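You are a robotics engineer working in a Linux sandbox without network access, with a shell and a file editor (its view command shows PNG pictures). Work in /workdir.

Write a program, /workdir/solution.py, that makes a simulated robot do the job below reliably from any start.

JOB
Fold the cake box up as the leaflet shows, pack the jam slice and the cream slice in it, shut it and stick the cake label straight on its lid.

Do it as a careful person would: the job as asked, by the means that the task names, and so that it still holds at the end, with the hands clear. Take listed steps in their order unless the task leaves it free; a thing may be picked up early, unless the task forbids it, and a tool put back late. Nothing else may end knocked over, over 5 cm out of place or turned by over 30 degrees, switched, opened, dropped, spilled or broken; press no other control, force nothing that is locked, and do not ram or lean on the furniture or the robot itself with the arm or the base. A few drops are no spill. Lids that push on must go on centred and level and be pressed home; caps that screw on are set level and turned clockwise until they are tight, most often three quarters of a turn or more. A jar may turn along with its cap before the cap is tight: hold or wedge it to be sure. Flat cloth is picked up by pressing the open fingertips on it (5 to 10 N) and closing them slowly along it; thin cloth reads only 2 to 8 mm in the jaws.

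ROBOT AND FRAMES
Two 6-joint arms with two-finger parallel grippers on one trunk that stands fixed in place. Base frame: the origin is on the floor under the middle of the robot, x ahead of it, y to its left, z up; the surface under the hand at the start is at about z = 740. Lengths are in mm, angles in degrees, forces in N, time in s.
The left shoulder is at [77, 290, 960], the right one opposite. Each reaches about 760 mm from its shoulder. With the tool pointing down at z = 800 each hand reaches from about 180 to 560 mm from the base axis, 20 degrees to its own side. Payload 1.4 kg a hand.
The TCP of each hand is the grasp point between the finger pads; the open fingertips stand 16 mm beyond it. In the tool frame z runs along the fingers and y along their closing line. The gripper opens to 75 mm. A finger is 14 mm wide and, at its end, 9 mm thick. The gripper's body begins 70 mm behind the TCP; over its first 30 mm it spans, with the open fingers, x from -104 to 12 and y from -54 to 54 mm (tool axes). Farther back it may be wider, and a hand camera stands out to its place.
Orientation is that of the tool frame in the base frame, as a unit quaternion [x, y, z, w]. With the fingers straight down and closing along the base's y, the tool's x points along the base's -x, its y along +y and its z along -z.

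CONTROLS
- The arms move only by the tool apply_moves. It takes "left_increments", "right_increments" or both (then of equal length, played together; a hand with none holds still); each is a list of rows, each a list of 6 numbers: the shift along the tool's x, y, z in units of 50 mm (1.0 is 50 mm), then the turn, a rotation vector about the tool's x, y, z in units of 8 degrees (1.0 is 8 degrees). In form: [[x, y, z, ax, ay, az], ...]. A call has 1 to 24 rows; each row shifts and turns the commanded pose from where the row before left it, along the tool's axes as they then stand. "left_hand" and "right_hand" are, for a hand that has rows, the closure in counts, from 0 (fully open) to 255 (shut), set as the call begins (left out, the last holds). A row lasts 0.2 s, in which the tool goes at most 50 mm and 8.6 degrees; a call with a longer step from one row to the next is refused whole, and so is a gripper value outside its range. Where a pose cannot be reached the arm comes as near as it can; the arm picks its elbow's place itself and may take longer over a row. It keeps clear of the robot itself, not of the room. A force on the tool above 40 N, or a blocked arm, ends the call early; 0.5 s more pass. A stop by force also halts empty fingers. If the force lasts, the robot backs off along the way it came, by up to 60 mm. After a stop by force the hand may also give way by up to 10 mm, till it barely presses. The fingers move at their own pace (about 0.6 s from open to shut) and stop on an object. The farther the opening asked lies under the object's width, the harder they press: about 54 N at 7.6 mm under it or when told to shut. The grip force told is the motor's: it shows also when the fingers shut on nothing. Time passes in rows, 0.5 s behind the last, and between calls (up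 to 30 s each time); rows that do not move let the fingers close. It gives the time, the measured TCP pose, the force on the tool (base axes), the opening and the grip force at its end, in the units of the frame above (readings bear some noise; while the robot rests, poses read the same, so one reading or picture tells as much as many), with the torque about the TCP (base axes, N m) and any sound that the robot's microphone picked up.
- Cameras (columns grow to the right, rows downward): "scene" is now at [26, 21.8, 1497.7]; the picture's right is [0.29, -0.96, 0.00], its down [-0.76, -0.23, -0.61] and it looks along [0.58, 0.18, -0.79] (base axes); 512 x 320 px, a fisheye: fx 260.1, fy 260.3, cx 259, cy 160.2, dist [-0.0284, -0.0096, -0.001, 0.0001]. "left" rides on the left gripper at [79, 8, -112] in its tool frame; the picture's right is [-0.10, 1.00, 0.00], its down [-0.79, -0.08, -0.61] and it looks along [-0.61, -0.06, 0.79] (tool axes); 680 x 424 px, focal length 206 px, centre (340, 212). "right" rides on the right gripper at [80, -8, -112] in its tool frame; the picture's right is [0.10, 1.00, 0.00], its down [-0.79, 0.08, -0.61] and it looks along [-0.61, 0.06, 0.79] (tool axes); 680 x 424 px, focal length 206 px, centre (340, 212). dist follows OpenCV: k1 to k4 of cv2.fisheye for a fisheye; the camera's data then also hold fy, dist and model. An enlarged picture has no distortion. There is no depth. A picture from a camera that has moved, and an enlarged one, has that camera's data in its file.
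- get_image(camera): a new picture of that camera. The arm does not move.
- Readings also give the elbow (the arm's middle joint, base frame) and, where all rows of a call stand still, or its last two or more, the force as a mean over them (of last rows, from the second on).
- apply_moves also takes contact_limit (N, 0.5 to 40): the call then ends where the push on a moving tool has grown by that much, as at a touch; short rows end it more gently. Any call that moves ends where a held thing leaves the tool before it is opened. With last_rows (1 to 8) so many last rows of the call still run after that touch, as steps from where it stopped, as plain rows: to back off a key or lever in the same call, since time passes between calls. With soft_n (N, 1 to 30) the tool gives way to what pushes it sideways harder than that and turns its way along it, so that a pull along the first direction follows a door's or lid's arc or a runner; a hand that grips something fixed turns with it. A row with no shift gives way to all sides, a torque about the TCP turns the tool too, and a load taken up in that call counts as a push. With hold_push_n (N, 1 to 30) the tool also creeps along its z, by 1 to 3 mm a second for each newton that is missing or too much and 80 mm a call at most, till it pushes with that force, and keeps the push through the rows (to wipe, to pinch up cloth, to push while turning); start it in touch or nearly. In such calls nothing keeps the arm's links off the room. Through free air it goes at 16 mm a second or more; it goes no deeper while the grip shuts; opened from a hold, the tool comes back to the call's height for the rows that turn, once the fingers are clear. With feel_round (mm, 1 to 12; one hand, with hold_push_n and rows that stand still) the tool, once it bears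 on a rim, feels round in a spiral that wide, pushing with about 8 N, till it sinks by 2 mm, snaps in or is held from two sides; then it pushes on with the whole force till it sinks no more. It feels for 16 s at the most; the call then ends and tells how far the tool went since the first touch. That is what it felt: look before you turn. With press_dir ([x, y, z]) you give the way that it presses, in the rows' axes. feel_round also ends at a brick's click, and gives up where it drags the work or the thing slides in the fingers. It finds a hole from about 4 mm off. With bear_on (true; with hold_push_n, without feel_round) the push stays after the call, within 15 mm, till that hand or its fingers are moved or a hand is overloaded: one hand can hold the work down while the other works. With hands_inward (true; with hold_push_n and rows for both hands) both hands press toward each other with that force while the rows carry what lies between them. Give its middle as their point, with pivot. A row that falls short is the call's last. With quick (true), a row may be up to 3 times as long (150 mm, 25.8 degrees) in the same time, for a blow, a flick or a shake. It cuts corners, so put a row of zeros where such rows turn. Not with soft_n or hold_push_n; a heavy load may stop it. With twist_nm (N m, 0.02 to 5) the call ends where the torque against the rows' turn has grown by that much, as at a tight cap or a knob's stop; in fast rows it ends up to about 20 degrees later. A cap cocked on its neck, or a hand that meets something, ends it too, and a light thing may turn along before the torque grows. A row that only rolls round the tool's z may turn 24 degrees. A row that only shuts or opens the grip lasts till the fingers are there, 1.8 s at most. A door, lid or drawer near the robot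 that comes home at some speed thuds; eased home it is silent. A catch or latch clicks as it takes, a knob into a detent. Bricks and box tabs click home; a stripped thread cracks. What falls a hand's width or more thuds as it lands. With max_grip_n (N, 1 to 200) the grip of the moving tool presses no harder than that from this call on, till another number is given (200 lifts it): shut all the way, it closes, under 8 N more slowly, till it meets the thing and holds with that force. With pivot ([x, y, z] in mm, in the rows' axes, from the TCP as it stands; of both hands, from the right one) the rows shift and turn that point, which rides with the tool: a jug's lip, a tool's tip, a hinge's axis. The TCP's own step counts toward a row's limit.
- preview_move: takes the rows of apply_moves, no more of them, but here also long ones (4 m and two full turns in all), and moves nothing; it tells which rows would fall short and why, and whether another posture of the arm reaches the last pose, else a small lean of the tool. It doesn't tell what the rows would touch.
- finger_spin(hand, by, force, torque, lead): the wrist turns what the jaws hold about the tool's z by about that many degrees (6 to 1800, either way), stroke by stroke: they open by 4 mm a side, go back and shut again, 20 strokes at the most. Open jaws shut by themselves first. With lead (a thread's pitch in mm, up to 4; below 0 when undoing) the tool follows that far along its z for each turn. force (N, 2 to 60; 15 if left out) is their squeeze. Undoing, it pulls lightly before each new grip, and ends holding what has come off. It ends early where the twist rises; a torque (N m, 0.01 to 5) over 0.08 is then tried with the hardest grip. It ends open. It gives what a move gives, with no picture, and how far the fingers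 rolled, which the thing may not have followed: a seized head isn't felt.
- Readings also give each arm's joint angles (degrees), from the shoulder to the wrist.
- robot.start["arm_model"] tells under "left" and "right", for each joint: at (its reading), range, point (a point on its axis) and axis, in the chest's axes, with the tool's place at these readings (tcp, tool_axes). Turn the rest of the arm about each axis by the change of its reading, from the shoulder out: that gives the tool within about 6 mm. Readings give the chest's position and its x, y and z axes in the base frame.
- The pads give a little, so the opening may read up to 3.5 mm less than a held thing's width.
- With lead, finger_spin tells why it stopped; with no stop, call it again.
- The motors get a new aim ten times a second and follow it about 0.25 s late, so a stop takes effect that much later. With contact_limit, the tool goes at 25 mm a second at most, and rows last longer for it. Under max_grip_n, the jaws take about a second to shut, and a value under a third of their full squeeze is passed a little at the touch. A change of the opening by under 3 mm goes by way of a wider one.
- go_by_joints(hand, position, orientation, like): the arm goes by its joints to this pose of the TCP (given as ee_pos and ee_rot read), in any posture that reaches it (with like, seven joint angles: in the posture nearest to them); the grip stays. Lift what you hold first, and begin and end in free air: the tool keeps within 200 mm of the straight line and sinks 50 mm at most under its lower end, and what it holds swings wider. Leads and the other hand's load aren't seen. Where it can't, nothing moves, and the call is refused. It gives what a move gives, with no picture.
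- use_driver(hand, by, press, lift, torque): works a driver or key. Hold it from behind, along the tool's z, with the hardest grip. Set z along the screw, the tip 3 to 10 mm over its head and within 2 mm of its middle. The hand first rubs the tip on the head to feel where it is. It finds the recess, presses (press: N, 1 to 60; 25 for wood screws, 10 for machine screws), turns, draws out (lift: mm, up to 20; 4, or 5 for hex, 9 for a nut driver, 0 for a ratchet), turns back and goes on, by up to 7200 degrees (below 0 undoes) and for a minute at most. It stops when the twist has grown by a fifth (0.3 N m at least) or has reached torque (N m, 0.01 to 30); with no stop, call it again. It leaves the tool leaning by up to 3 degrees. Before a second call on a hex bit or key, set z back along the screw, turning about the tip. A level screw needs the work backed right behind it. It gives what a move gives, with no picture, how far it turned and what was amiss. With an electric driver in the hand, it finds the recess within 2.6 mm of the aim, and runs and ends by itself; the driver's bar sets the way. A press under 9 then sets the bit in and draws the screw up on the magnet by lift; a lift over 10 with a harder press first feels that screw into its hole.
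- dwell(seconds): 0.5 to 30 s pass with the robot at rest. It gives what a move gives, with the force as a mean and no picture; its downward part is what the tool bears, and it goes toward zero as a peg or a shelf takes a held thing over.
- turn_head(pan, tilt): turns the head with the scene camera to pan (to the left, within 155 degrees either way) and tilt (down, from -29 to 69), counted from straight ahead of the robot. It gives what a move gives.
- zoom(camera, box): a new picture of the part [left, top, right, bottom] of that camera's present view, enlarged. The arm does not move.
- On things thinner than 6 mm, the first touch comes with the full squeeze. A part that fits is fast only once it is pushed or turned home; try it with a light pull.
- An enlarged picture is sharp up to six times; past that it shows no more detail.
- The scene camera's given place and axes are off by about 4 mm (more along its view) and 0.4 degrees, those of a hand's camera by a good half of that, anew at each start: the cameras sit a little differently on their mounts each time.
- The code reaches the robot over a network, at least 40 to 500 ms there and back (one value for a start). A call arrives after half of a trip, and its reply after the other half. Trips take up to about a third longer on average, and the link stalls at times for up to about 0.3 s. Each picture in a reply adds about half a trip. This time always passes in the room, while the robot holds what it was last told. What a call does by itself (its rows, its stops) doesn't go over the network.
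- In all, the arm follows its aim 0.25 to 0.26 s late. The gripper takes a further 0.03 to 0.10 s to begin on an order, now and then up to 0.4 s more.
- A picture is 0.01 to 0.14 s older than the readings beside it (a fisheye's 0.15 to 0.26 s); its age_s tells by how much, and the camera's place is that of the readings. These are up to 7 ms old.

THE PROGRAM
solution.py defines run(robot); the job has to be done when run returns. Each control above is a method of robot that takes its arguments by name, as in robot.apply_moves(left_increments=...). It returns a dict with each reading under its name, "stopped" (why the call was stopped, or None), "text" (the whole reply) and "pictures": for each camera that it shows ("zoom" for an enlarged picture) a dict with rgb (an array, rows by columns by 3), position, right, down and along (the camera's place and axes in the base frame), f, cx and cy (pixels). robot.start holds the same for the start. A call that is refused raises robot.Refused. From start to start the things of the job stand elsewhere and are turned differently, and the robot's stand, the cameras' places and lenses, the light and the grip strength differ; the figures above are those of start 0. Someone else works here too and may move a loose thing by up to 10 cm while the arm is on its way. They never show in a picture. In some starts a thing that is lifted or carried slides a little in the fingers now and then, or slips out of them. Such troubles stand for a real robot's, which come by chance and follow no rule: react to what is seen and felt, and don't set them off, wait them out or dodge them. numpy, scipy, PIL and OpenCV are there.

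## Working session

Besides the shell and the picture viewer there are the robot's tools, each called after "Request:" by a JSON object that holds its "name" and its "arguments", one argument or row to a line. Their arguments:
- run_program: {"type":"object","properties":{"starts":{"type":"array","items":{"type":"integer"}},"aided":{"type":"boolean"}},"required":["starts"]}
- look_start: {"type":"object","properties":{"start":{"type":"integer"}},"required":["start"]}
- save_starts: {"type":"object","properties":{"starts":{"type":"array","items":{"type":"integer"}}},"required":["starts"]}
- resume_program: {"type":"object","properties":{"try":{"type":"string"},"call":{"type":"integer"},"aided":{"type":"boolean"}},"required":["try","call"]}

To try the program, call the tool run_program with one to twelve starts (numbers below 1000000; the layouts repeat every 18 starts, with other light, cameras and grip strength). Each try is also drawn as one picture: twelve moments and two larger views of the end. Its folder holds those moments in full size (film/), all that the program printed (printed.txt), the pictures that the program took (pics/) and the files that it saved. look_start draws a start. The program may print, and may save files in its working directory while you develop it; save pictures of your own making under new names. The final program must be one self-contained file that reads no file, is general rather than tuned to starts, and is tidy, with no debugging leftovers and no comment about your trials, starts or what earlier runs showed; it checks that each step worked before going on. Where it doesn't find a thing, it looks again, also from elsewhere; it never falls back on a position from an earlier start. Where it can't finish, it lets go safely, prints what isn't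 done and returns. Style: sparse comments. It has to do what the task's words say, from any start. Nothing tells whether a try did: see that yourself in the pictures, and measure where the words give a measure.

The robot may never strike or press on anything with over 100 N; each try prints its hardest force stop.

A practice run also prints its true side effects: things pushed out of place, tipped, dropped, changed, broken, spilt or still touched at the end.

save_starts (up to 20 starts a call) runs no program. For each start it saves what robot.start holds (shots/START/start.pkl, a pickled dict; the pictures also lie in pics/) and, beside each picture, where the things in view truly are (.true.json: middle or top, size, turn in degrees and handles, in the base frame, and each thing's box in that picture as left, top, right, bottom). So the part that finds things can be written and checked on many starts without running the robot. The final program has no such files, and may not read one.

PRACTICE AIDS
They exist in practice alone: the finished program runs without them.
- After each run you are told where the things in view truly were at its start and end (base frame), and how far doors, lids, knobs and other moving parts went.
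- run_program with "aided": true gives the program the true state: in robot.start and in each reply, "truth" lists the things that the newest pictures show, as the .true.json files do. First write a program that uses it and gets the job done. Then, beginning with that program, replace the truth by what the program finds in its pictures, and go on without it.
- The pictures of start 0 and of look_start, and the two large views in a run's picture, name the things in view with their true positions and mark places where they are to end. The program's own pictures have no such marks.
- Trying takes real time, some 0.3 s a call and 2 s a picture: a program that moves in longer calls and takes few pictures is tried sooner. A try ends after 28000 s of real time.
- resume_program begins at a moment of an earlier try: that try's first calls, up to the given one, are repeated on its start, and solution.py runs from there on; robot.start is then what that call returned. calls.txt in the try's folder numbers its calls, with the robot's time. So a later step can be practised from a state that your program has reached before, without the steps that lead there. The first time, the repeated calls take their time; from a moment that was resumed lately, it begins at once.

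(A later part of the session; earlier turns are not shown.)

```bash
cd /workdir; cat dev/s2.py dev/s3.py dev/m1.py; cat dev/fr.py
```

```text
def hold_front(b,h,u=48,lean=35,N=9,w=88):
    O,B,W=where(b); w0=min(ang(b,'fw')[0],90); U,Vv=B[:,0],B[:,1]; s=SIDE[h]; b.expect('fw')
    def f(w,out=0,N=0):
        R=rot(U,90-w)@rot(Vv,s*lean)@frame(-Z,s*U)
        return tip(W(s*u,-46-28*cosd(w),28*sind(w))-R[:,2]*out+Z*out*.3,R,F=-Z*N)
    go(b,h,f(w0,65),f(w0,32),gap=30); b.settle(h,n=1); peek(b,h); go(b,h,15,f(w0)); b.grip(h,0,1,max_grip_n=30)
    go(b,h,10,f(w0,0,4),f(w,0,N),turn=4); b.expect(fw=w-2); b.mem['held',h]=[f(w-1),f(w-2,35),f(w-2,70)]; st(b,'held',h,(0,0,16),'fw','bw')
def let_go(b,h):
    w=b.mem['held',h]; b.expect('fw','bw',h[0]+'be'); go(b,h,w[0]); b.grip(h,24,1,max_grip_n=200); go(b,h,25,*w[1:])
def need(b,**lim):
    for n,(lo,hi) in lim.items():
        a=ang(b,n)[0]
        if not lo<=a<=hi and not hasattr(type(b.r),'physical'): raise RuntimeError(f'{n}={a}')
def resync(b,*hs):
    for h in hs:
        p,R=b.cmd[h]; b.call('go_by_joints',hand=h,position=[*map(float,p)],orientation=[*map(float,Rot.from_matrix(R).as_quat())],like=list(b.last[h+'_joint angles'])); b.cmd[h]=(p,R)
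def follow(b,h,way,bias,free,**kw):
    """goes through the way points and makes up, in the directions free, for what the load holds the fingers back"""
    for w in way:
        for _ in range(3):
            go(b,h,8,(w[0]+bias,*w[1:]),turn=5,**kw); miss=free@(w[0]+w[1]@w[3]-b.at(h,w[3])); bias=np.clip(bias+.7*miss,-25,25)
            if norm(miss)<2: break
    return bias
def shut(b,h='right',u=50,T=114,r=28):
    O,B,W=where(b,h); bw,l,t0=ang(b,'bw','l','tf'); th0=bw+l; U,Vv=B[:,0],B[:,1]; s=SIDE[h]; I=(0,0,16); nm=('fw','bw','l','tf','llw','rlw'); e=lambda a:Vv*cosd(a)+Z*sind(a); H=W(s*u,46,.7)+52*e(87)
    tool=lambda lean,side=15:rot(U,lean)@rot(Vv,s*side)@frame(-Z,s*U); y=np.sign(tool(0)[:,1]@Vv); G=40; free=np.eye(3)-np.outer(U,U)
    def edge(th,t,lean,P=0,shift=0): return tip(H+89.6*e(th)+46.4*e(th+t)+shift,tool(lean),(0,-y*(G/2+11.5),5),-P*e(th))
    def push(th,t,lean,P,N=0):
        outer=8*(th+t<180+lean)
        return tip(H+89.6*e(th)+(r+outer)*e(th+t)-.75*e(th+t+90),tool(lean),(0,-y*(G/2+outer),16),-P*e(th)-Z*N)
    def press(th,G,lean,N,up=0): return tip(H+(89.6-r)*e(th)-.75*e(th+90)+Z*up,tool(lean),(0,y*G/2,16),-Z*N)
    b.expect('tf','l'); d=52*(e(bw)-e(87)); go(b,h,edge(th0,t0,28,0,d+Vv*14+Z*35),30,edge(th0,t0,28,0,d+Vv*14),gap=G); b.settle(h,n=1); peek(b,h); bias=np.zeros(3)
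    mix=lambda k:(th0+(58-th0)*k,t0+(88-t0)*k)
    for w in(edge(th0+2,t0+2,28,1,d),edge(*mix(.35),28,2),edge(*mix(.7),24,3),push(58,88,16,4),push(68,100,8,4.5),push(78,108,2,5)):
        bias=follow(b,h,[w],bias,free); st(b,('push',np.round(B.T@bias)[1:]),h,I,*nm)
    b.expect(l=-10,tf=108); let_go(b,OTHER[h]); aside(b,OTHER[h]); b.expect('tf','l'); where(b)
    for w in(push(90,T-2,-4,5),push(101,T,-8,5),push(112,T,-10,5)):
        bias=follow(b,h,[w],bias,free); st(b,('push',np.round(B.T@bias)[1:]),h,I,*nm)
    G=2*r*cosd(T/2)+1.8; follow(b,h,[push(113,T,-10,5)],bias,free,gap=G); st(b,'wedge',h,I,*nm); b.expect('tf','l','llw','rlw'); where(b)
    def wedge(th,N): return tip(H+89.6*e(th)+r/2*(e(th+T)-e(th)),tool(min(th+T/2-180,30)),F=-Z*N)
    grid=np.arange(105,170.); heights=[-(89.6*sind(a)+r/2*(sind(a+T)-sind(a))) for a in grid]; th,N=113,5
    for _ in range(12):
        aim=min(th+9,159); go(b,h,6,wedge(aim,N),turn=6,hold=1); th=float(np.interp(H[2]-b.at(h)[2],heights,grid)); b.expect('tf','l','llw','rlw',l=th-90,tf=T); st(b,(round(aim),round(th),N),h,I,*nm)
        if th>155: break
        N=np.clip(N+.3*(aim-2-th),4,18)
    where(b); N=min(N,8)
    for th,lean,G in((159,20,G+6),(160,8,52),(162,0,62)):
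        go(b,h,6,press(th,G,lean,N),gap=G,turn=5); st(b,(th,lean),h,I,*nm)
    b.expect('tf','l',l=88,tf=90)
    for th,N in((172,N),(180,N+2),(181,14)):
        go(b,h,6,press(th,G,-5,N),hold=2); st(b,(th,N),h,I,*nm)
    go(b,h,6,press(180,G,-5,0),press(180,G,-5,0,12),30,press(180,G,-5,0,70)); st(b,'shut',h,I,*nm)
def main(b):
    survey(b); t=b.truth()['cake box']; calibrate(b); b.mem['d']=(b.mem['O'],b.mem['B']@rot(Z,-t['yaw']),V(*t['centre'][:2],740)); print('CAL',b.n,b.mem['O']-b.mem['d'][2],heading(b.mem['d'][1])); locate(b,'cake label')
    rest(b,prepare(b))
def rest(b,S3):
    front(b); back(b); need(b,bw=(65,100)); front2(b); need(b,fw=(78,100)); carry(b,'right',1,*S3)
    tray(b)
def tray(b):
    where(b,*HANDS); hold_front(b,'left',47,39); ear(b,'right',1); ear(b,'right',-1); need(b,rfe=(70,110),rbe=(70,110)); aside(b,'right')
    side(b,'right',True); let_go(b,'left'); where(b,*HANDS); b.angles(); need(b,row=(83,97),riw=(78,105))
    hold_front(b,'right',44,39); ear(b,'left',1); ear(b,'left',-1); need(b,lfe=(70,110),lbe=(70,110)); aside(b,'left')
    side(b,'left'); wing_in(b,'left'); let_go(b,'right'); where(b,*HANDS); b.angles(); need(b,low=(83,97),liw=(78,105)); print('TRAY',b.n)
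    pack(b,SLICES[0],33); pack(b,SLICES[1],-31); where(b,*HANDS); hold_front(b,'left',42,42,4,87); wing_in(b,'right'); shut(b); where(b,*HANDS); b.angles(); need(b,l=(75,100)); label(b); b.angles()
def stow(b,*hs): b.move(**{h:(V(270,320,1020) if h=='left' else V(230,-420,1020),rot(Y,-12)@DOWN) for h in hs},hold=1)
def heading(B): return float(np.degrees(np.arctan2(B[1,0],B[0,0])))
def survey(b):
    b.call('turn_head',pan=0,tilt=62); stow(b,*HANDS); c=scene(b)
    level=np.percentile(plan_view(c,(480,0),TABLE,250,10)[0][...,1],20)
    score,O,yaw=find_box(c,(400,-30),200,{},np.arange(-180,180,6.),level)
    b.mem.update(O=O,B=rot(Z,yaw),table=find_table(c,O,yaw)[0]); print('box',round(score,2),O,yaw,b.mem['table'])
    for name,near,z,reach in((SLICES[0],(440,230),767,260),(SLICES[1],(440,230),767,260),('cake label',(440,-390),815,190)):
        score,P,yaw=find(c,name,near,z,reach); b.mem[name]=(P,yaw); t=b.truth().get(name); print(name,round(score,2),P,round(yaw),t and(t['centre'],t['yaw']))
def locate(b,name):
    P,yaw=b.mem[name]; c=scene(b,P,50); score,P,yaw=find(c,name,P,P[2],90)
    t=b.truth().get(name)
    if t: Pt=world(b,V(*t['centre'][:2],P[2])); yt=t['yaw']+heading(b.mem['d'][1]); print(' ',name,round(score,2),P-Pt,round((yaw-yt+90)%180-90,1)); P,yaw=Pt,yt
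    b.mem[name]=(P,yaw); return P,yaw
def close_look(b,h,name):
    P,yaw=b.mem[name]; score,Q,turn=find(true_cam(b,h,b.pic(h)),name,P,P[2],25,yaw); print('  close',name,round(score,2),Q-P,round((turn-yaw+90)%180-90,1))
def block(u0,u1,v0,v1): return V((u0,v0,0),(u1,v0,0),(u1,v1,0),(u0,v1,0))
def feeder_points(b):
    P,yaw=b.mem['cake label']
    return P+V(*[(u,v,0) for u in np.linspace(-60,60,5) for v in np.linspace(-35,108,5)])@rot(Z,yaw).T
def first_hand(b):
    """the hand with more room at its side flap"""
    O,B=b.mem['O'],b.mem['B']; near=(feeder_points(b)-O)@B
    if B[0,1]<0 or((near[:,0]<335)&(abs(near[:,1]-15)<130)).any(): return 'left'
    room={h:slack(h,*tip(O+B@V(s*175,-18,30),B@rot(Y,s*52)@frame(-Z,-Y))[:2]) for h,s in SIDE.items()}
    return 'right' if room['left']<min(3,room['right']) else 'left'
def stages(b):
    """where the blank lies for the flaps, for the walls and for the rest"""
    T=b.mem['table']; feeder=feeder_points(b)
    def place(x,y,yaw,near,far,right,depth):
        x=min(x,T['foot']-depth); close=feeder[(feeder[:,0]>x-near)&(feeder[:,0]<x+far),1]
        return V(x,max([y,*close+right]),TABLE),yaw
    return place(max(315,T['edge']+14),-10,-90,110,140,325,238),place(max(355,T['edge']+70),-70,0,130,90,260,160),place(max(360,T['edge']+70),-10,-90,130,240,280,180)
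def track(b,O,yaw,O2,yaw2,A):
    """places and turns on the way, kept between the robot and the leaflet"""
    P=np.vstack(list(corners(A).values())); way=[]
    for t in np.linspace(0,1,9):
        Q=O+(O2-O)*t; B=rot(Z,yaw+(yaw2-yaw)*t); x=P@B[0]
        if 0<t<1: Q[0]=max(min(Q[0],b.mem['table']['foot']-x.max()),180-x.min())
        way.append((Q,B))
    return way
def carry(b,h,s,O2,yaw2):
    O,B,W=where(b,*HANDS); way=track(b,O,heading(B),O2,yaw2,b.mem['A']); k=1 if s==SIDE[h] else -1; b.expect('riw','liw')
    def f(O,B,up=0,u=141):
        toward=np.sign((V(60,-SIDE[h]*300,0)-O-B[:,0]*s*141)@B[:,0])
        for lean in range(0,22,3):
            Q=B@rot(Y,toward*lean)@rot(X,18*(b.mem['A'].get('bw',0)>30)); w=tip(O+B@V(s*u,0,2)+Q@Z*(26+up),Q@frame(-Z,-k*Y))
            if slack(h,*w[:2])>8: break
        return w
    u=handle_at(b,s); go(b,h,f(O,B,50,u),f(O,B,32,u),gap=45); b.settle(h,n=1); peek(b,h); go(b,h,15,f(O,B,0,u)); b.grip(h,0,1,max_grip_n=20); b.mem.update(O=O2,B=way[-1][1]); b.expect(*PANELS)
    go(b,h,35,*[f(*w) for w in way[1:]],turn=7,hold=1); b.grip(h,45,1,max_grip_n=200); b.expect(); go(b,h,f(*way[-1],55)); st(b,'carried',h,(0,0,16))
def slice_grip(yaw,lean): return rot(Z,yaw)@rot(Y,-lean)@DOWN
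def in_reach(h,P,R): return all(slack(h,*tip(P+Z*z,R)[:2])>6 for z in(0,55)) and not on_deck(*tip(P,R)[:2])
def grasp_of(P,yaw,leans,skews):
    for lean in leans:
        for skew in skews:
            for turn in sorted((yaw+skew+k+180)%360-180 for k in(0,180)):
                if abs(turn+25)<120 and in_reach('left',V(*P[:2],TABLE+7),slice_grip(turn,lean)): return turn,lean
def take_slice(b,name,turn,lean):
    h='left'; R=slice_grip(turn,lean); P=V(*b.mem[name][0][:2],TABLE+7); b.expect('base','low','lwt','liw')
    go(b,h,tip(P+Z*90,R),tip(P+Z*45,R),gap=68); b.settle(h,n=1); close_look(b,h,name); t=b.truth().get(name)
    if not hasattr(type(b.r),'physical') and(not t or norm((world(b,V(*t['centre']))-P)[:2])>8): print('MOVED'); go(b,h,tip(P+Z*90,R)); stow(b,h); P,yaw=locate(b,name); return take_slice(b,name,*grasp_of(P,yaw,(lean,15,25,35,45),(0,15,-15)))
    go(b,h,15,tip(P,R)); b.grip(h,0,1,max_grip_n=8); go(b,h,35,tip(P+Z*55,R)); print('  took',name,turn,lean,b.last[h+'_finger_gap'])
def clear_slices(b,poses):
    """moves the slices out of the way of the blank in all the given poses"""
    T=b.mem['table']; mm=5; busy=np.ones((200,200),np.uint8)
    def mark(img,P): cv2.fillConvexPoly(img,np.round((P[:,:2]-(0,-300))/mm).astype(np.int32),0)
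    for O,B,shape in poses:
        for P in shape: mark(busy,O+P@B.T)
    x,y=np.meshgrid(np.arange(200)*mm,np.arange(200)*mm-300); room=cv2.distanceTransform(busy,cv2.DIST_L2,5)*mm
    for name in sorted(SLICES,key=lambda n:b.mem[n][0][0]):
        stow(b,'left'); P,yaw=locate(b,name)
        if room[int(P[1]+300)//mm,int(P[0])//mm]>55 and grasp_of(P,yaw,(20,),(0,)): continue
        other=b.mem[SLICES[name==SLICES[0]]][0]
        score=np.minimum(room,75)-.05*np.hypot(x-400,y-330)-1e3*((x<max(T['edge']+55,310))|(x>540)|(y>min(T['wall']-100,470))|(y<100)|(np.hypot(x-other[0],y-other[1])<105))
        k=np.unravel_index(score.argmax(),x.shape); Q=V(x[k],y[k],TABLE+7)
        turn,lean=grasp_of(P,yaw,(0,15,25,35,45),(0,)) or grasp_of(P,yaw,(15,25,35,45),(15,-15,30,-30,40,-40))
        turn2=next(t for t in(0,-25,25,-50,-75,-100) if in_reach('left',Q,slice_grip(t,lean))); R=slice_grip(turn2,lean)
        if hasattr(type(b.r),'physical'): say(name,P,round(yaw),'grip',round(turn),lean,'to',Q,turn2,'room',round(room[k]))
        take_slice(b,name,turn,lean); go(b,'left',35,tip(Q+Z*55,R),tip(Q+Z*8,R),tip(Q,R),hold=1); b.grip('left',68,1,max_grip_n=200); go(b,'left',tip(Q+Z*90,R)); b.mem[name]=(V(*Q[:2],767),turn2+(yaw-turn+90)%180-90)
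def pack(b,name,u,lean=20):
    h='left'; stow(b,h); O,B,W=where(b,'right'); P,yaw=locate(b,name); take_slice(b,name,*grasp_of(P,yaw,(lean,),(0,10,-10))); b.expect()
    R=slice_grip(heading(B)+90,lean); Q=W(u,2,8.5); p,R0=b.aim[h][:2]
    go(b,h,35,(p+Z*30,R0),tip(W(-190,-8,95),R),tip(Q+Z*80,R))
    O,B,W=where(b); R=slice_grip(heading(B)+90,lean); Q=W(u,2,8.5); go(b,h,35,tip(Q+Z*80,R),tip(Q+Z*58,R)); b.settle(h); peek(b,h); go(b,h,15,tip(Q+Z*6,R)); b.settle(h,n=1); go(b,h,8,tip(Q,R),hold=1); print('  down',b.last[h+'_finger_gap'])
    b.grip(h,50,1,max_grip_n=200); go(b,h,25,tip(Q+Z*90,R)); peek(b,h); t=b.truth().get(name); print('  packed',t and(b.local(world(b,V(*t['centre']))),t['yaw']-heading(B),t.get('tilt')))
def label(b):
    h='right'; stow(b,h); O,B,W=where(b,'left'); P,yaw=locate(b,'cake label'); F=rot(Z,yaw)[:,1]; R=frame(-Z,-F); G=P-F*24
    go(b,h,tip(G+Z*60,R),tip(G+Z*25,R),gap=62); b.settle(h); close_look(b,h,'cake label')
    go(b,h,tip(G+Z*12,R),10,tip(G-Z*6,R)); b.settle(h); b.grip(h,49,1,max_grip_n=200); go(b,h,2,tip(G-Z*10,R),gap=43,hold=2); b.grip(h,38,2)
    go(b,h,8,tip(G+Z*8,R),25,tip(G+Z*40,R)); peek(b,h); R=frame(-Z,-B[:,1]); Q=W(22,-24,54.5); b.expect('l')
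    go(b,h,35,tip(Q+Z*60,R),tip(Q+Z*25,R)); b.settle(h); peek(b,h); go(b,h,8,tip(Q,R),tip(Q,R,F=-Z*2))
    b.grip(h,48,2); b.grip(h,58,2); go(b,h,10,tip(Q+Z*30,R)); peek(b,h)
    for v in(0,-24,24):
        Q=W(22,v,54.5); go(b,h,tip(Q+Z*12,R),gap=12,hold=2); go(b,h,8,tip(Q,R),tip(Q,R,F=-Z*5),hold=2); go(b,h,15,tip(Q+Z*12,R))
    go(b,h,tip(Q+Z*70,R)); where(b,*HANDS); t=b.truth().get('cake label'); print('  label',t and(b.local(world(b,V(*t['centre']))),t['yaw']-heading(B),t.get('tilt')))
def prepare(b):
    S1,S2,S3=stages(b); O,B=b.mem['O'],b.mem['B']; yaw=heading(B); backward=B[0,1]<0; flat=list(corners({}).values()); k=-1 if backward else 1
    first=first_hand(b); second='left' if backward else OTHER[first]
    legs=[('left',1,(V(max(S2[0][0],380),S2[0][1],TABLE),0)),('right',1,S1)] if backward else[(first,SIDE[first],S1)]
    poses=[(S2[0],np.eye(3),[block(-60,60,187,285)])]; at=(O,yaw)
    for h,pose in((first,(O,B*(k,k,1))),(second,(S1[0],rot(Z,-90)))):
        if h=='left': poses.append((*pose,[block(-290,0,-50,100)]))
    for to in[l[2] for l in legs]+[S2,S3]: poses+=[(*w,flat) for w in track(b,*at,*to,{})]; at=to
    if hasattr(type(b.r),'physical'): say(S1[0][:2],S2[0][:2],S3[0][:2],first)
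    clear_slices(b,poses); sideflap(b,first,-18 if O[0]>345 else 18)
    where(b,*HANDS); need(b,**{('r' if backward else first[0])+'wt':(45,100)})
    for h,s,to in legs: carry(b,h,s,*to)
    sideflap(b,second,18); wing(b,'right'); wing(b,'left'); need(b,llw=(72,110),rlw=(72,110)); carry(b,'right',1,*S2)
    return S3
```

```bash
cd /workdir; cat dev/vis.py dev/cal4.py; cat dev/fake2.py dev/off.py
```

```text
TABLE=740.
SLICES=('jam slice','cream slice')
def campose(c): return V(*c['position']),np.column_stack([c['right'],c['down'],c['along']])
def withpose(c,p,R): return dict(c,position=p,right=R[:,0],down=R[:,1],along=R[:,2])
def sample(img,uv):
    uv=(uv-.5).astype(np.float32)
    return cv2.remap(img,uv[...,0],uv[...,1],cv2.INTER_LINEAR,borderMode=cv2.BORDER_REPLICATE)
def tones(rgb):
    """brightness, redness and blueness, on a log scale"""
    L=np.log(rgb.astype(np.float32)+8)
    return np.stack([L[...,1],L[...,0]-L[...,1],L[...,2]-L[...,1]],-1)
def plan_view(c,centre,z,half,mm):
    """the picture laid on the level z: columns along x, rows along y"""
    g=np.arange(-half,half+mm/2,mm); P=np.stack(np.broadcast_arrays(centre[0]+g,centre[1]+g[:,None],z),-1); uv=proj(c,P); H,W=c['rgb'].shape[:2]
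    seen=(uv>0).all(-1)&(uv<(W,H)).all(-1)&((P-c['position'])@c['along']>10)
    blur=mm*c['f']/norm(V(*centre[:2],z)-c['position'])/2.5
    return tones(sample(cv2.GaussianBlur(c['rgb'],(0,0),max(blur,.3)),uv))*seen[...,None],P
def match(img,pattern,yaws,mm,floor):
    """best score, offset from the image's middle, and turn of the pattern"""
    n=len(img); mid=(n-1)/2; grain=(np.indices((n,n)).sum(0)%2*2-1).astype(np.float32)*floor; found=[]
    pattern=np.dstack([pattern,np.zeros(pattern.shape[:2])]).astype(np.float32)
    for yaw in yaws:
        turned=cv2.warpAffine(img,cv2.getRotationMatrix2D((mid,mid),float(yaw),1),(n,n),borderMode=cv2.BORDER_REPLICATE)
        S=cv2.matchTemplate(np.dstack([turned,grain]),pattern,cv2.TM_CCOEFF_NORMED); j,i=np.unravel_index(S[1:-1,1:-1].argmax(),V(*S.shape).astype(int)-2); S=S[j:j+3,i:i+3]
        at=V(i+1+peak(S[1]),j+1+peak(S[:,1]))+(V(*pattern.shape[1::-1])-1)/2-mid
        found.append((float(S[1,1]),rot(Z,yaw)@V(*at*mm,0),float(yaw)))
    k=int(np.argmax([f[0] for f in found])); score,at,yaw=found[k]
    if 0<k<len(found)-1: yaw+=peak([f[0] for f in found[k-1:k+2]])*(yaws[1]-yaws[0])
    return score,at,yaw
def peak(s): return float(np.clip((s[0]-s[2])/min(2*(s[0]-2*s[1]+s[2]),-1e-9),-.5,.5))
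def pattern(name,mm):
    """top view of a slice or of the label, as brightness and redness"""
    k=4; w,h=(56,78) if name=='cake label' else(68,40); nx,ny=int(w/mm),int(h/mm)
    a,c=np.meshgrid((np.arange(nx*k)+.5-nx*k/2)*mm/k,(np.arange(ny*k)+.5-ny*k/2)*mm/k); img=np.zeros((*a.shape,3),np.uint8); img[:]=(228,220,205)
    if name=='jam slice': img[np.hypot(abs(abs(a)-10.5)-10.5,c)>7]=(165,22,35)
    elif name=='cream slice':
        for half,tall,colour in((14,33,(200,65,60)),(6.5,23,(222,165,150))): img[(np.hypot((abs(a)-16)/half,np.maximum(c+16,0)/tall)<1)&(c>-16)]=colour
    else:
        img[(abs(a)<17)&(c<7)&(c>-25)]=(195,180,170); img[np.hypot(a/7,(c-20)/8)<1]=(185,45,40); img[(abs(a)>24)|(abs(c)>35)]=(70,70,70)
    return tones(cv2.GaussianBlur(cv2.resize(img,(nx,ny),interpolation=cv2.INTER_AREA),(0,0),.7))[...,:2]
def find(c,name,near,z,reach,yaw=None):
    """score, place and turn of a slice or the label within reach of near"""
    steps=[(2.5,reach,np.arange(-180,0 if name=='jam slice' else 180,10.) if yaw is None else yaw+np.arange(-30,31,10.))]
    for mm,half,yaws in steps+[(1.,8,None)]:
        view=plan_view(c,near,z,half+50,mm)[0]
        score,at,yaw=match(view[...,:2].copy(),pattern(name,mm),yaw+np.arange(-8,9,2.) if yaws is None else yaws,mm,.2); near=V(*near[:2],z)+at
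    return score,near,yaw
def silhouette(A,eye,mm,half=256):
    """the box with the hinge angles A as it covers the table, seen from eye (box frame)"""
    n=int(half/mm)*2+1; img=np.zeros((n,n),np.uint8)
    for P in corners(A).values():
        P=eye+(P-eye)*(eye[2]/(eye[2]-P[:,2:])); cv2.fillPoly(img,[np.round((P[:,:2]/mm+n//2)*16).astype(np.int32)],255,cv2.LINE_AA,4)
    return img.astype(np.float32)/255
def corners(A): return {n:V(*PANELS[n][3])@R[:,:2].T+t for n,(R,t) in fold(A).items()}
def find_box(c,near,reach,A,yaws,level):
    """rough place and turn of the box from its pink outline"""
    mm=5; view,_=plan_view(c,near,TABLE,reach+260,mm); red=view[...,1]-level
    pink=np.clip(np.minimum(red-.12,.9-red)/.15,0,1)
    shape=silhouette(A,(c['position']-V(*near[:2],TABLE))@rot(Z,np.mean(yaws)),mm)
    score,at,yaw=match(pink,shape,yaws,mm,.05)
    return score,V(*near[:2],TABLE)+at,yaw
def step_at(profile,width):
    k=np.r_[np.ones(width),-np.ones(width)]
    return int(np.convolve(profile,k,'valid').argmax())+width
def find_table(c,O,yaw):
    """front edge, far limit and left end of the free table top, and its redness"""
    mm=4; view,P=plan_view(c,(500,200),TABLE,520,mm); x,y=P[0,:,0],P[:,0,1]
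    flat=silhouette({},V(0,0,1e3),mm); L=((P-O)@rot(Z,yaw))[...,:2]/mm+len(flat)/2
    near=lambda r:sample(cv2.dilate(np.pad(flat,30),np.ones((r,r))),L+30)>.3
    card=near(7); ref=np.median(view[near(21)&~card&(P[...,0]>O[0]-60)],0); d=view-ref
    bare=np.exp(-((d[...,1]/.07)**2+(d[...,2]/.07)**2+(np.minimum(d[...,0]+.5,0)/.3)**2))
    known=~card&(d[...,1]<.25)&(abs(y)<300)[:,None]; rows=(bare*known).sum(0)/(known.sum(0)+1)
    edge=x[x<400][step_at(rows[x<400],8)]
    far=(x>edge+300)&(x<edge+590); sheet=(cv2.blur(bare,(3,3))<.5)&(d[...,0]>.15)&(d[...,1]<.25)&~card
    wide=cv2.morphologyEx(sheet.astype(np.uint8),cv2.MORPH_OPEN,np.ones((23,3),np.uint8))[abs(y)<300][:,far].any(0)
    foot=x[far][wide.argmax()]-8 if wide.any() else edge+590
    cols=bare[:,(x>edge+350)&(x<edge+560)].mean(1); wall=y[y>330][step_at(-cols[y>330],8)]
    return dict(edge=float(edge),foot=float(foot),wall=float(wall),level=float(ref[1])),bare
from scipy.optimize import least_squares
def rim_points(step=5):
    """points on the flat blank's outline, with their outward normals"""
    P,N=[],[]
    for poly in(V(*p[3]) for p in PANELS.values()):
        after=np.roll(poly,-1,0); turn=np.sign((poly[:,0]*after[:,1]-poly[:,1]*after[:,0]).sum())
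        for a,d in zip(poly,after-poly):
            n=int(norm(d)/step)
            for t in(np.arange(n)+.5)/max(n,1): P.append((*(a+d*t),1.5)); N.append(V(d[1],-d[0],0)*turn/norm(d))
    P,N=V(*P),V(*N); flat=silhouette({},V(0,0,1e6),1); free=sample(flat,(P+N*6)[None,:,:2]+len(flat)/2)[0]<.1
    return P[free],N[free]
RIM_P,RIM_N=rim_points()
def pink_edges(c,uv,n,reach,pink,mask=None):
    """where the card ends along the normals n through the pixels uv"""
    H,W=c['rgb'].shape[:2]; s=np.arange(-reach-4,reach+4.01,.5)
    rgb=sample(c['rgb'],uv[:,None]+n[:,None]*s[None,:,None]).astype(np.float32); red=tones(rgb)[...,1]-pink
    D=rgb[...,0]-np.exp(pink-.35)*rgb[...,1]; g=(D[:,:-4]-D[:,4:])[:,6:-6]/(rgb.sum(-1)+30)[:,:-16]
    g*=(red[:,:-16]>-.14)&(red[:,:-16]<.3)&(red[:,16:]<-.18)
    k=np.clip(g.argmax(1),1,g.shape[1]-2); i=np.arange(len(k)); a,m,d=g[i,k-1],g[i,k],g[i,k+1]
    E=uv+n*(s[8:-8][k]+np.clip(.25*(a-d)/np.minimum(a-2*m+d,-1e-6),-.5,.5))[:,None]
    ok=(m>.02)&(E>5).all(1)&(E<(W-5,H-5)).all(1)
    if mask is not None: ok&=sample(mask,E[None])[0]<.5
    return E,ok
def pink_level(c,P):
    uv=proj(c,P); H,W=c['rgb'].shape[:2]; uv=uv[(uv>0).all(1)&(uv<(W,H)).all(1)&((P-c['position'])@c['along']>20)]
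    return float(np.percentile(tones(sample(c['rgb'],uv[None]))[0,:,1],65)) if len(uv) else .35
def fit_camera(c,O,B,mask=None,reaches=(30,16,8,4,3),prior=V(.1,.1,.1,.1,.1,.1)):
    """the camera's true place and axes from the outline of the flat blank, and how many edge points agree"""
    p,R=campose(c); P=O+RIM_P@B.T; N=RIM_N@B.T; pink=pink_level(c,O+(RIM_P*.7)@B.T); x=np.zeros(6)
    def moved(x):
        Q=expm(x[3:]*.3); return withpose(c,p+x[:3],Q@R)
    for reach in reaches:
        cam=moved(x); uv=proj(cam,P); t=proj(cam,P+np.cross(Z,N))-uv; n=np.c_[t[:,1],-t[:,0]]/np.hypot(*t.T)[:,None]
        n*=np.sign(((proj(cam,P+N)-uv)*n).sum(1))[:,None]
        E,ok=pink_edges(c,uv,n,reach,pink,mask); ok&=(P-p)@c['along']>20
        f=lambda x:((proj(moved(x),P[ok])-E[ok])*n[ok]).sum(1)
        for it in range(6):
            r=f(x); J=np.array([(f(x+e*.01)-r)/.01 for e in np.eye(6)]).T; w=1/(1+(r/(reach/6 if it>1 else reach/2))**2)
            x=x-np.linalg.solve(J.T@(J*w[:,None])+np.diag(prior**2),J.T@(w*r)+prior**2*x)
    return *campose(moved(x)),int((abs(r)<1).sum())
def own_mask(c):
    dark=(c['rgb'].astype(int).sum(-1)<170).astype(np.uint8); dark[:170]=0; dark[:,:165]=0; dark[:,515:]=0
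    return cv2.dilate(dark,np.ones((7,7),np.uint8)).astype(np.float32)
def true_cam(b,h,c):
    tp,tR=b.read(h); a,A=b.pose(h); p0,R0=campose(c); m=b.mem.get('mount',{}).get(h,np.zeros(6)); R=A@tR.T@R0
    return withpose(c,a+A@tR.T@(p0-tp)+R@m[:3],R@expm(m[3:]))
def bundle(shots,O):
    """the blank's shift and turn, then each arm's errors and its camera's mount"""
    spread=np.r_[6,6,.5,np.tile((.45,.15,.25,2.2,1.4,2.4,.6,.9,1.2,1.65,1.65,2.3,.1,.1,.3),2)]
    def misfit(x):
        out=[x/spread]; D=rot(Z,x[2])
        for h,q,at,axes,p,R in shots:
            e=x[3:18] if h=='left' else x[18:]; a,A=true_pose(h,q,e[:9]); cam=A@axes
            out+=[(O+V(*x[:2],0)+D@(p-O)-a-A@at-cam@e[9:12])/.5,logm(D@R@(cam@expm(e[12:])).T)/.1]
        return np.concatenate(out)
    r=least_squares(misfit,np.zeros(33),loss='soft_l1',f_scale=3,x_scale=spread,ftol=1e-4); return r.x,r.fun
def calibrate(b):
    O,B=b.mem['O'],b.mem['B']; c=scene(b,O+B@V(0,50,0),78); p,R,good=fit_camera(c,O,B,prior=V(.1,.1,.3,1,1,.1)); p0,R0=campose(c)
    Q=R0@R.T; O=b.mem['O']=V(*(p0+Q@(O-p))[:2],TABLE); B=b.mem['B']=rot(Z,heading(Q@B)); shots=[]; C=O+B@V(0,30,0); C=V(np.clip(C[0],330,min(450,b.mem['table']['foot']-190)),np.clip(C[1],-60,60))
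    for h,s in(('right',-1),('left',1)):
        for dx,dy,z,yaw,side,back in((-70,70,870,0,0,0),(-30,110,850,70,0,0),(-40,40,840,-35,30,0),(0,60,840,20,10,20),(-50,100,830,100,25,5)):
            R=rot(X,-s*side)@rot(Y,-back)@rot(Z,-s*yaw)@DOWN; p=V(max(C[0]+dx,290),C[1]+s*dy,z)
            for _ in range(12):
                if ik(h,p,R)[1]<.1 and ik(h,p,R)[0][3]<78: break
                p+=unit(V(77,s*290,z)-p)*15
            b.move(**{h:(p,R)},hold=1); view=b.pic(h)
            cp,cR,good=fit_camera(true_cam(b,h,view),O,B,own_mask(view))
            tp,tR=b.read(h); p0,R0=campose(view); print(h,good,end=' ')
            if good>60: shots.append((h,b.angles_now(h),tR.T@(p0-tp),tR.T@R0,cp,cR))
        stow(b,h)
    x,r=bundle(shots,O); print('rms',np.sqrt((r**2).mean()).round(2),x[:3],x[3:18],x[18:])
    b.off={'left':x[3:12],'right':x[18:27]}; b.mem.update(mount={'left':x[12:18],'right':x[27:]},O=O+V(x[0],x[1],0),B=rot(Z,x[2])@B); pickle.dump(shots,open('shots.pkl','wb'))
    p,R,good=fit_camera(c,b.mem['O'],b.mem['B'],prior=V(.2,.2,.2,.7,.7,.7)); b.mem['eye']=(p-c['position'],R@campose(c)[1].T); print('scene',good,p-c['position'],logm(b.mem['eye'][1]))
def scene(b,P=None,half=62):
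    """a scene picture, enlarged round the point P, with the camera's corrected place"""
    c=b.pic('scene') if P is None else b.zoom('scene',b.mem['head'],P,half)
    if P is None: b.mem['head']=dict(c,rgb=np.zeros(c['rgb'].shape[:2],bool))
    d,Q=b.mem.get('eye',(0,np.eye(3))); p,R=campose(c)
    return withpose(c,p+d,Q@R)
"""dry run of solution.py: python3 dev/fake.py RUN CALL"""
import sys,glob,os,builtins
src=open('/workdir/solution.py').read(); geo=open('/workdir/dev/geo2.py').read()
import pickle
import json
shot=int(sys.argv[1]); call=0; truth={}
for f in glob.glob(f'/workdir/shots/{shot}/pics/*.true.json'):
    for t in json.load(open(f))['things']: truth[t['name']]=t
last=pickle.load(open(f'/workdir/shots/{shot}/start.pkl','rb'))
EDGE=[268,316,220,262,312,196,316,224,260,268,268,216,220,304,312,316,320,224][shot]
os.makedirs('/tmp/fake',exist_ok=True); os.chdir('/tmp/fake')
say=print; exec(src); exec(geo)
print=lambda *a,**k:say(*a) if 'Traceback' in str(a[:1]) else None
ALL={}
class Fake:
    class Refused(Exception): pass
    def __init__(s):
        s.cmd={h:(V(*last[h+'_ee_pos']),Rot.from_quat(last[h+'_ee_rot']).as_matrix()) for h in HANDS}; s.q={h:joints(last,h) for h in HANDS}; s.gap={h:last[h+'_finger_gap'] for h in HANDS}; s.n=call; s.start=s.rep()
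    def rep(s):
        r=dict(text='',stopped=None,truth=list(truth.values()),clock=0,pictures={})
        for h in HANDS:
            p,R=s.cmd[h]; r.update({h+'_ee_pos':p,h+'_ee_rot':Rot.from_matrix(R).as_quat(),h+'_joint angles':np.insert(s.q[h],2,0),h+'_finger_gap':s.gap[h],h+'_gripper_force':0,h+'_force':[0,0,0],h+'_moment':[0,0,0]})
        return r
    def apply_moves(s,**kw):
        s.n+=1; W={}
        for h in HANDS:
            if h+'_hand' in kw: s.gap[h]=75*(1-kw[h+'_hand']/255)
        N=max(len(kw.get(h+'_increments',[])) for h in HANDS)
        for i in range(N):
            for h in HANDS:
                if h+'_increments' in kw:
                    r=V(*kw[h+'_increments'][i]); p,R=s.cmd[h]; s.cmd[h]=(p+R@r[:3]*50,R@expm(r[3:]*8))
                    if norm(r[:3])>1.001 or norm(r[3:])>1.075: W['step']=(0,i)
                    s.q[h],e=ik(h,*s.cmd[h],s.q[h]); m=np.minimum(s.q[h]-QLO,QHI-s.q[h])
                    if e>.5 or m.min()<2: W[h+' reach']=min(W.get(h+' reach',(9,)),(round(float(m.min()-e),1),i,list(np.round(s.q[h]).astype(int).tolist())))
            S={h:spheres(h,s.q[h],s.gap[h]) for h in HANDS}; d=clear(*S.values())
            if d[0]<6: W['arms']=min(W.get('arms',(99,)),(round(d[0]),i,*d[1:]))
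            for h in HANDS:
                d=deck(S[h])
                if d[0]<12: W[h+' deck']=min(W.get(h+' deck',(99,)),(round(d[0]),i,d[1]))
        s.warn(W); return s.rep()
    def physical(s,aim,T,kw):
        W={}; cur={h:aim[h][:2] for h in HANDS}; q=dict(s.q); gap={h:75*(1-kw[h+'_hand']/255) if h+'_hand' in kw else s.gap[h] for h in HANDS}
        for k in range(max(len(t) for t in T.values())):
            nx={h:T[h][min(k,len(T[h])-1)][:2] if h in T else cur[h] for h in HANDS}
            n=int(max(norm(nx[h][0]-cur[h][0])/25+norm(logm(nx[h][1]@cur[h][1].T))/12 for h in HANDS))+1
            for f in np.arange(1,n+1)/n:
                S={}
                for h in HANDS:
                    q[h],e=ik(h,cur[h][0]*(1-f)+nx[h][0]*f,expm(logm(nx[h][1]@cur[h][1].T)*f)@cur[h][1],q[h]); S[h]=a=spheres(h,q[h],gap[h])
                    if e>.5: W['P '+h+' reach']=(round(e),k)
                    m=len(WR)+len(BODY); z=a[:m,2]-a[:m,3]-742
                    if z.min()<4: W['P '+h+' table']=min(W.get('P '+h+' table',(99,)),(round(z.min()),k,part(z.argmin())))
                    d=deck(a)
                    if d[0]<4: W['P '+h+' deck']=min(W.get('P '+h+' deck',(99,)),(round(d[0]),k,d[1]))
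                    l=truth['cake label']; Bf=rot(Z,l['yaw']); c=np.abs((a[:,:3]-V(*l['centre'][:2],777)-Bf@V(0,49,0))@Bf)-(60,59,38); d=np.linalg.norm(np.maximum(c,0),axis=1)-a[:,3]
                    if d.min()<6: W['P '+h+' feeder']=min(W.get('P '+h+' feeder',(99,)),(round(d.min()),k,part(d.argmin())))
                if 'A' in BOT[0].mem:
                    for h in T:
                        for nm_,v_ in card_hits(*fk(h,q[h])[:2],gap[h],BOT[0].mem['O'],BOT[0].mem['B'],BOT[0].mem['A']).items():
                            if nm_ not in BOT[0].mem.get('touch',()): W[h[0]+'>'+nm_]=min(W.get(h[0]+'>'+nm_,(99,)),(*v_,k))
                d=clear(*S.values())
                if d[0]<6: W['P arms']=min(W.get('P arms',(99,)),(round(d[0]),k,*d[1:]))
            cur=nx
        s.warn(W)
    def warn(s,W):
        if W:
            f=sys._getframe(); ls=[]
            while f:
                if f.f_code.co_filename=='<string>': ls.append(f'{f.f_code.co_name}:{f.f_lineno-NL}')
                f=f.f_back
            ls=[l for l in ls[::-1] if l.split(':')[0] not in('main','path','move','call','apply_moves','warn','physical','run','go','grip','still','pin','unpin','within_reach','<listcomp>','<dictcomp>','rest','prepare','where','g','tray')]
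            ls=ls or['main:0']; D=ALL.setdefault((ls[0].split(':')[0],sum(1 for _ in 'x')*COUNT[ls[0].split(':')[0]]),{}); ln=ls[0].split(':')[1]
            for k,v in W.items():
                if k.startswith('P ') and 'reach' in k: v=(-v[0],)+v[1:]
                if k not in D or v[0]<D[k][0]: D[k]=(*v,'L'+ln)
    def get_image(s,camera): s.n+=1; r=s.rep(); r['pictures']={camera:dict(rgb=np.zeros((424,680,3),np.uint8),position=X,right=X,down=Y,along=Z,f=200,cx=340,cy=212)}; return r
    def zoom(s,**k): return s.get_image('zoom')
    def __getattr__(s,n):
        def f(**k): s.n+=1; return s.rep()
        return f
NL=0
ang=lambda b,*n:[b.mem.get('A',{}).get(x,0) for x in n]
def where(b,*away):
    if away: aside(b,*away)
    return b.mem['O'],b.mem['B'],lambda u,v,z,O=b.mem['O'],B=b.mem['B']:O+B@V(u,v,z)
peek=close_look=st=lambda *a,**k:None
locate=lambda b,n:b.mem[n]
def main(b):
    t=truth['cake box']; stow(b,*HANDS); b.mem.update(O=V(*t['centre'][:2],740),B=rot(Z,t['yaw']),A={},table=dict(edge=EDGE,foot=EDGE+(368 if shot==7 else 395),wall={0:552,4:592,7:476,14:532,16:624}.get(shot,500))); b.mem['d']=(0,np.eye(3),0)
    for n in(*SLICES,'cake label'): b.mem[n]=(V(*truth[n]['centre'][:2],767 if n in SLICES else 815),truth[n]['yaw'])
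    if sys.argv[2:]==['tray']: S3=stages(b)[2]; b.mem.update(O=S3[0],B=rot(Z,-90),A=dict(fw=88,bw=76,l=-58,tf=50,llw=100,rlw=100,lwt=76,rwt=76,lfe=-38,rfe=-38,lbe=-22,rbe=-22)); b.mem.update({SLICES[0]:(V(520,300,767),0),SLICES[1]:(V(400,330,767),0)}); return tray(b)
    S3=prepare(b)
    if len(sys.argv)>2: rest(b,S3)
import collections; COUNT=collections.Counter()
def counted(n,f):
    def g(*a,**k): COUNT[n]+=1; return f(*a,**k)
    return g
for n in("wing_in","sideflap",'wing','carry','ear','side','hold_front','pack'): globals()[n]=counted(n,globals()[n])
BOT=[]; _i=Bot.__init__
def _j(s,r): _i(s,r); BOT.append(s)
Bot.__init__=_j
Bot.settle=lambda *a,**k:None
Bot.pose=lambda s,h:s.aim[h][:2]
Bot.save=Bot.dump=lambda s:None
run_=globals()['run']; run_(Fake()); [say(*k,'|',*[a+' '+','.join(map(str,b)).replace(' ','')+';' for a,b in v.items()]) for k,v in ALL.items()]; say('dry run done')
import json,glob,sys,pickle
def load(f):
    c=json.load(open(f+'.json')); c={k:(np.array(v) if isinstance(v,list) else v) for k,v in c.items()}; c['rgb']=cv2.imread(f+'.png')[...,::-1].copy(); return c
def shot_truth(s):
    T={}
    for f in glob.glob(f'/workdir/shots/{s}/pics/*.true.json'):
        for t in json.load(open(f))['things']: T[t['name']]=t
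    return T
def pictures(run):
    hist=pickle.load(open(run+'/hist.pkl','rb')); files=sorted(f[:-4] for f in glob.glob(run+'/pics/*.png') if '/000_' not in f); out={}; last=None; k=0
    for n,name,kw,cmd,r,pics in hist:
        if 'left_ee_pos' in r: last=r
        if pics: out[n]=dict(n=n,cam=kw.get('camera'),zoom=name=='zoom',file=files[k],last=last,truth=r.get('truth',[]),cmd=cmd); k+=1
    return out
```

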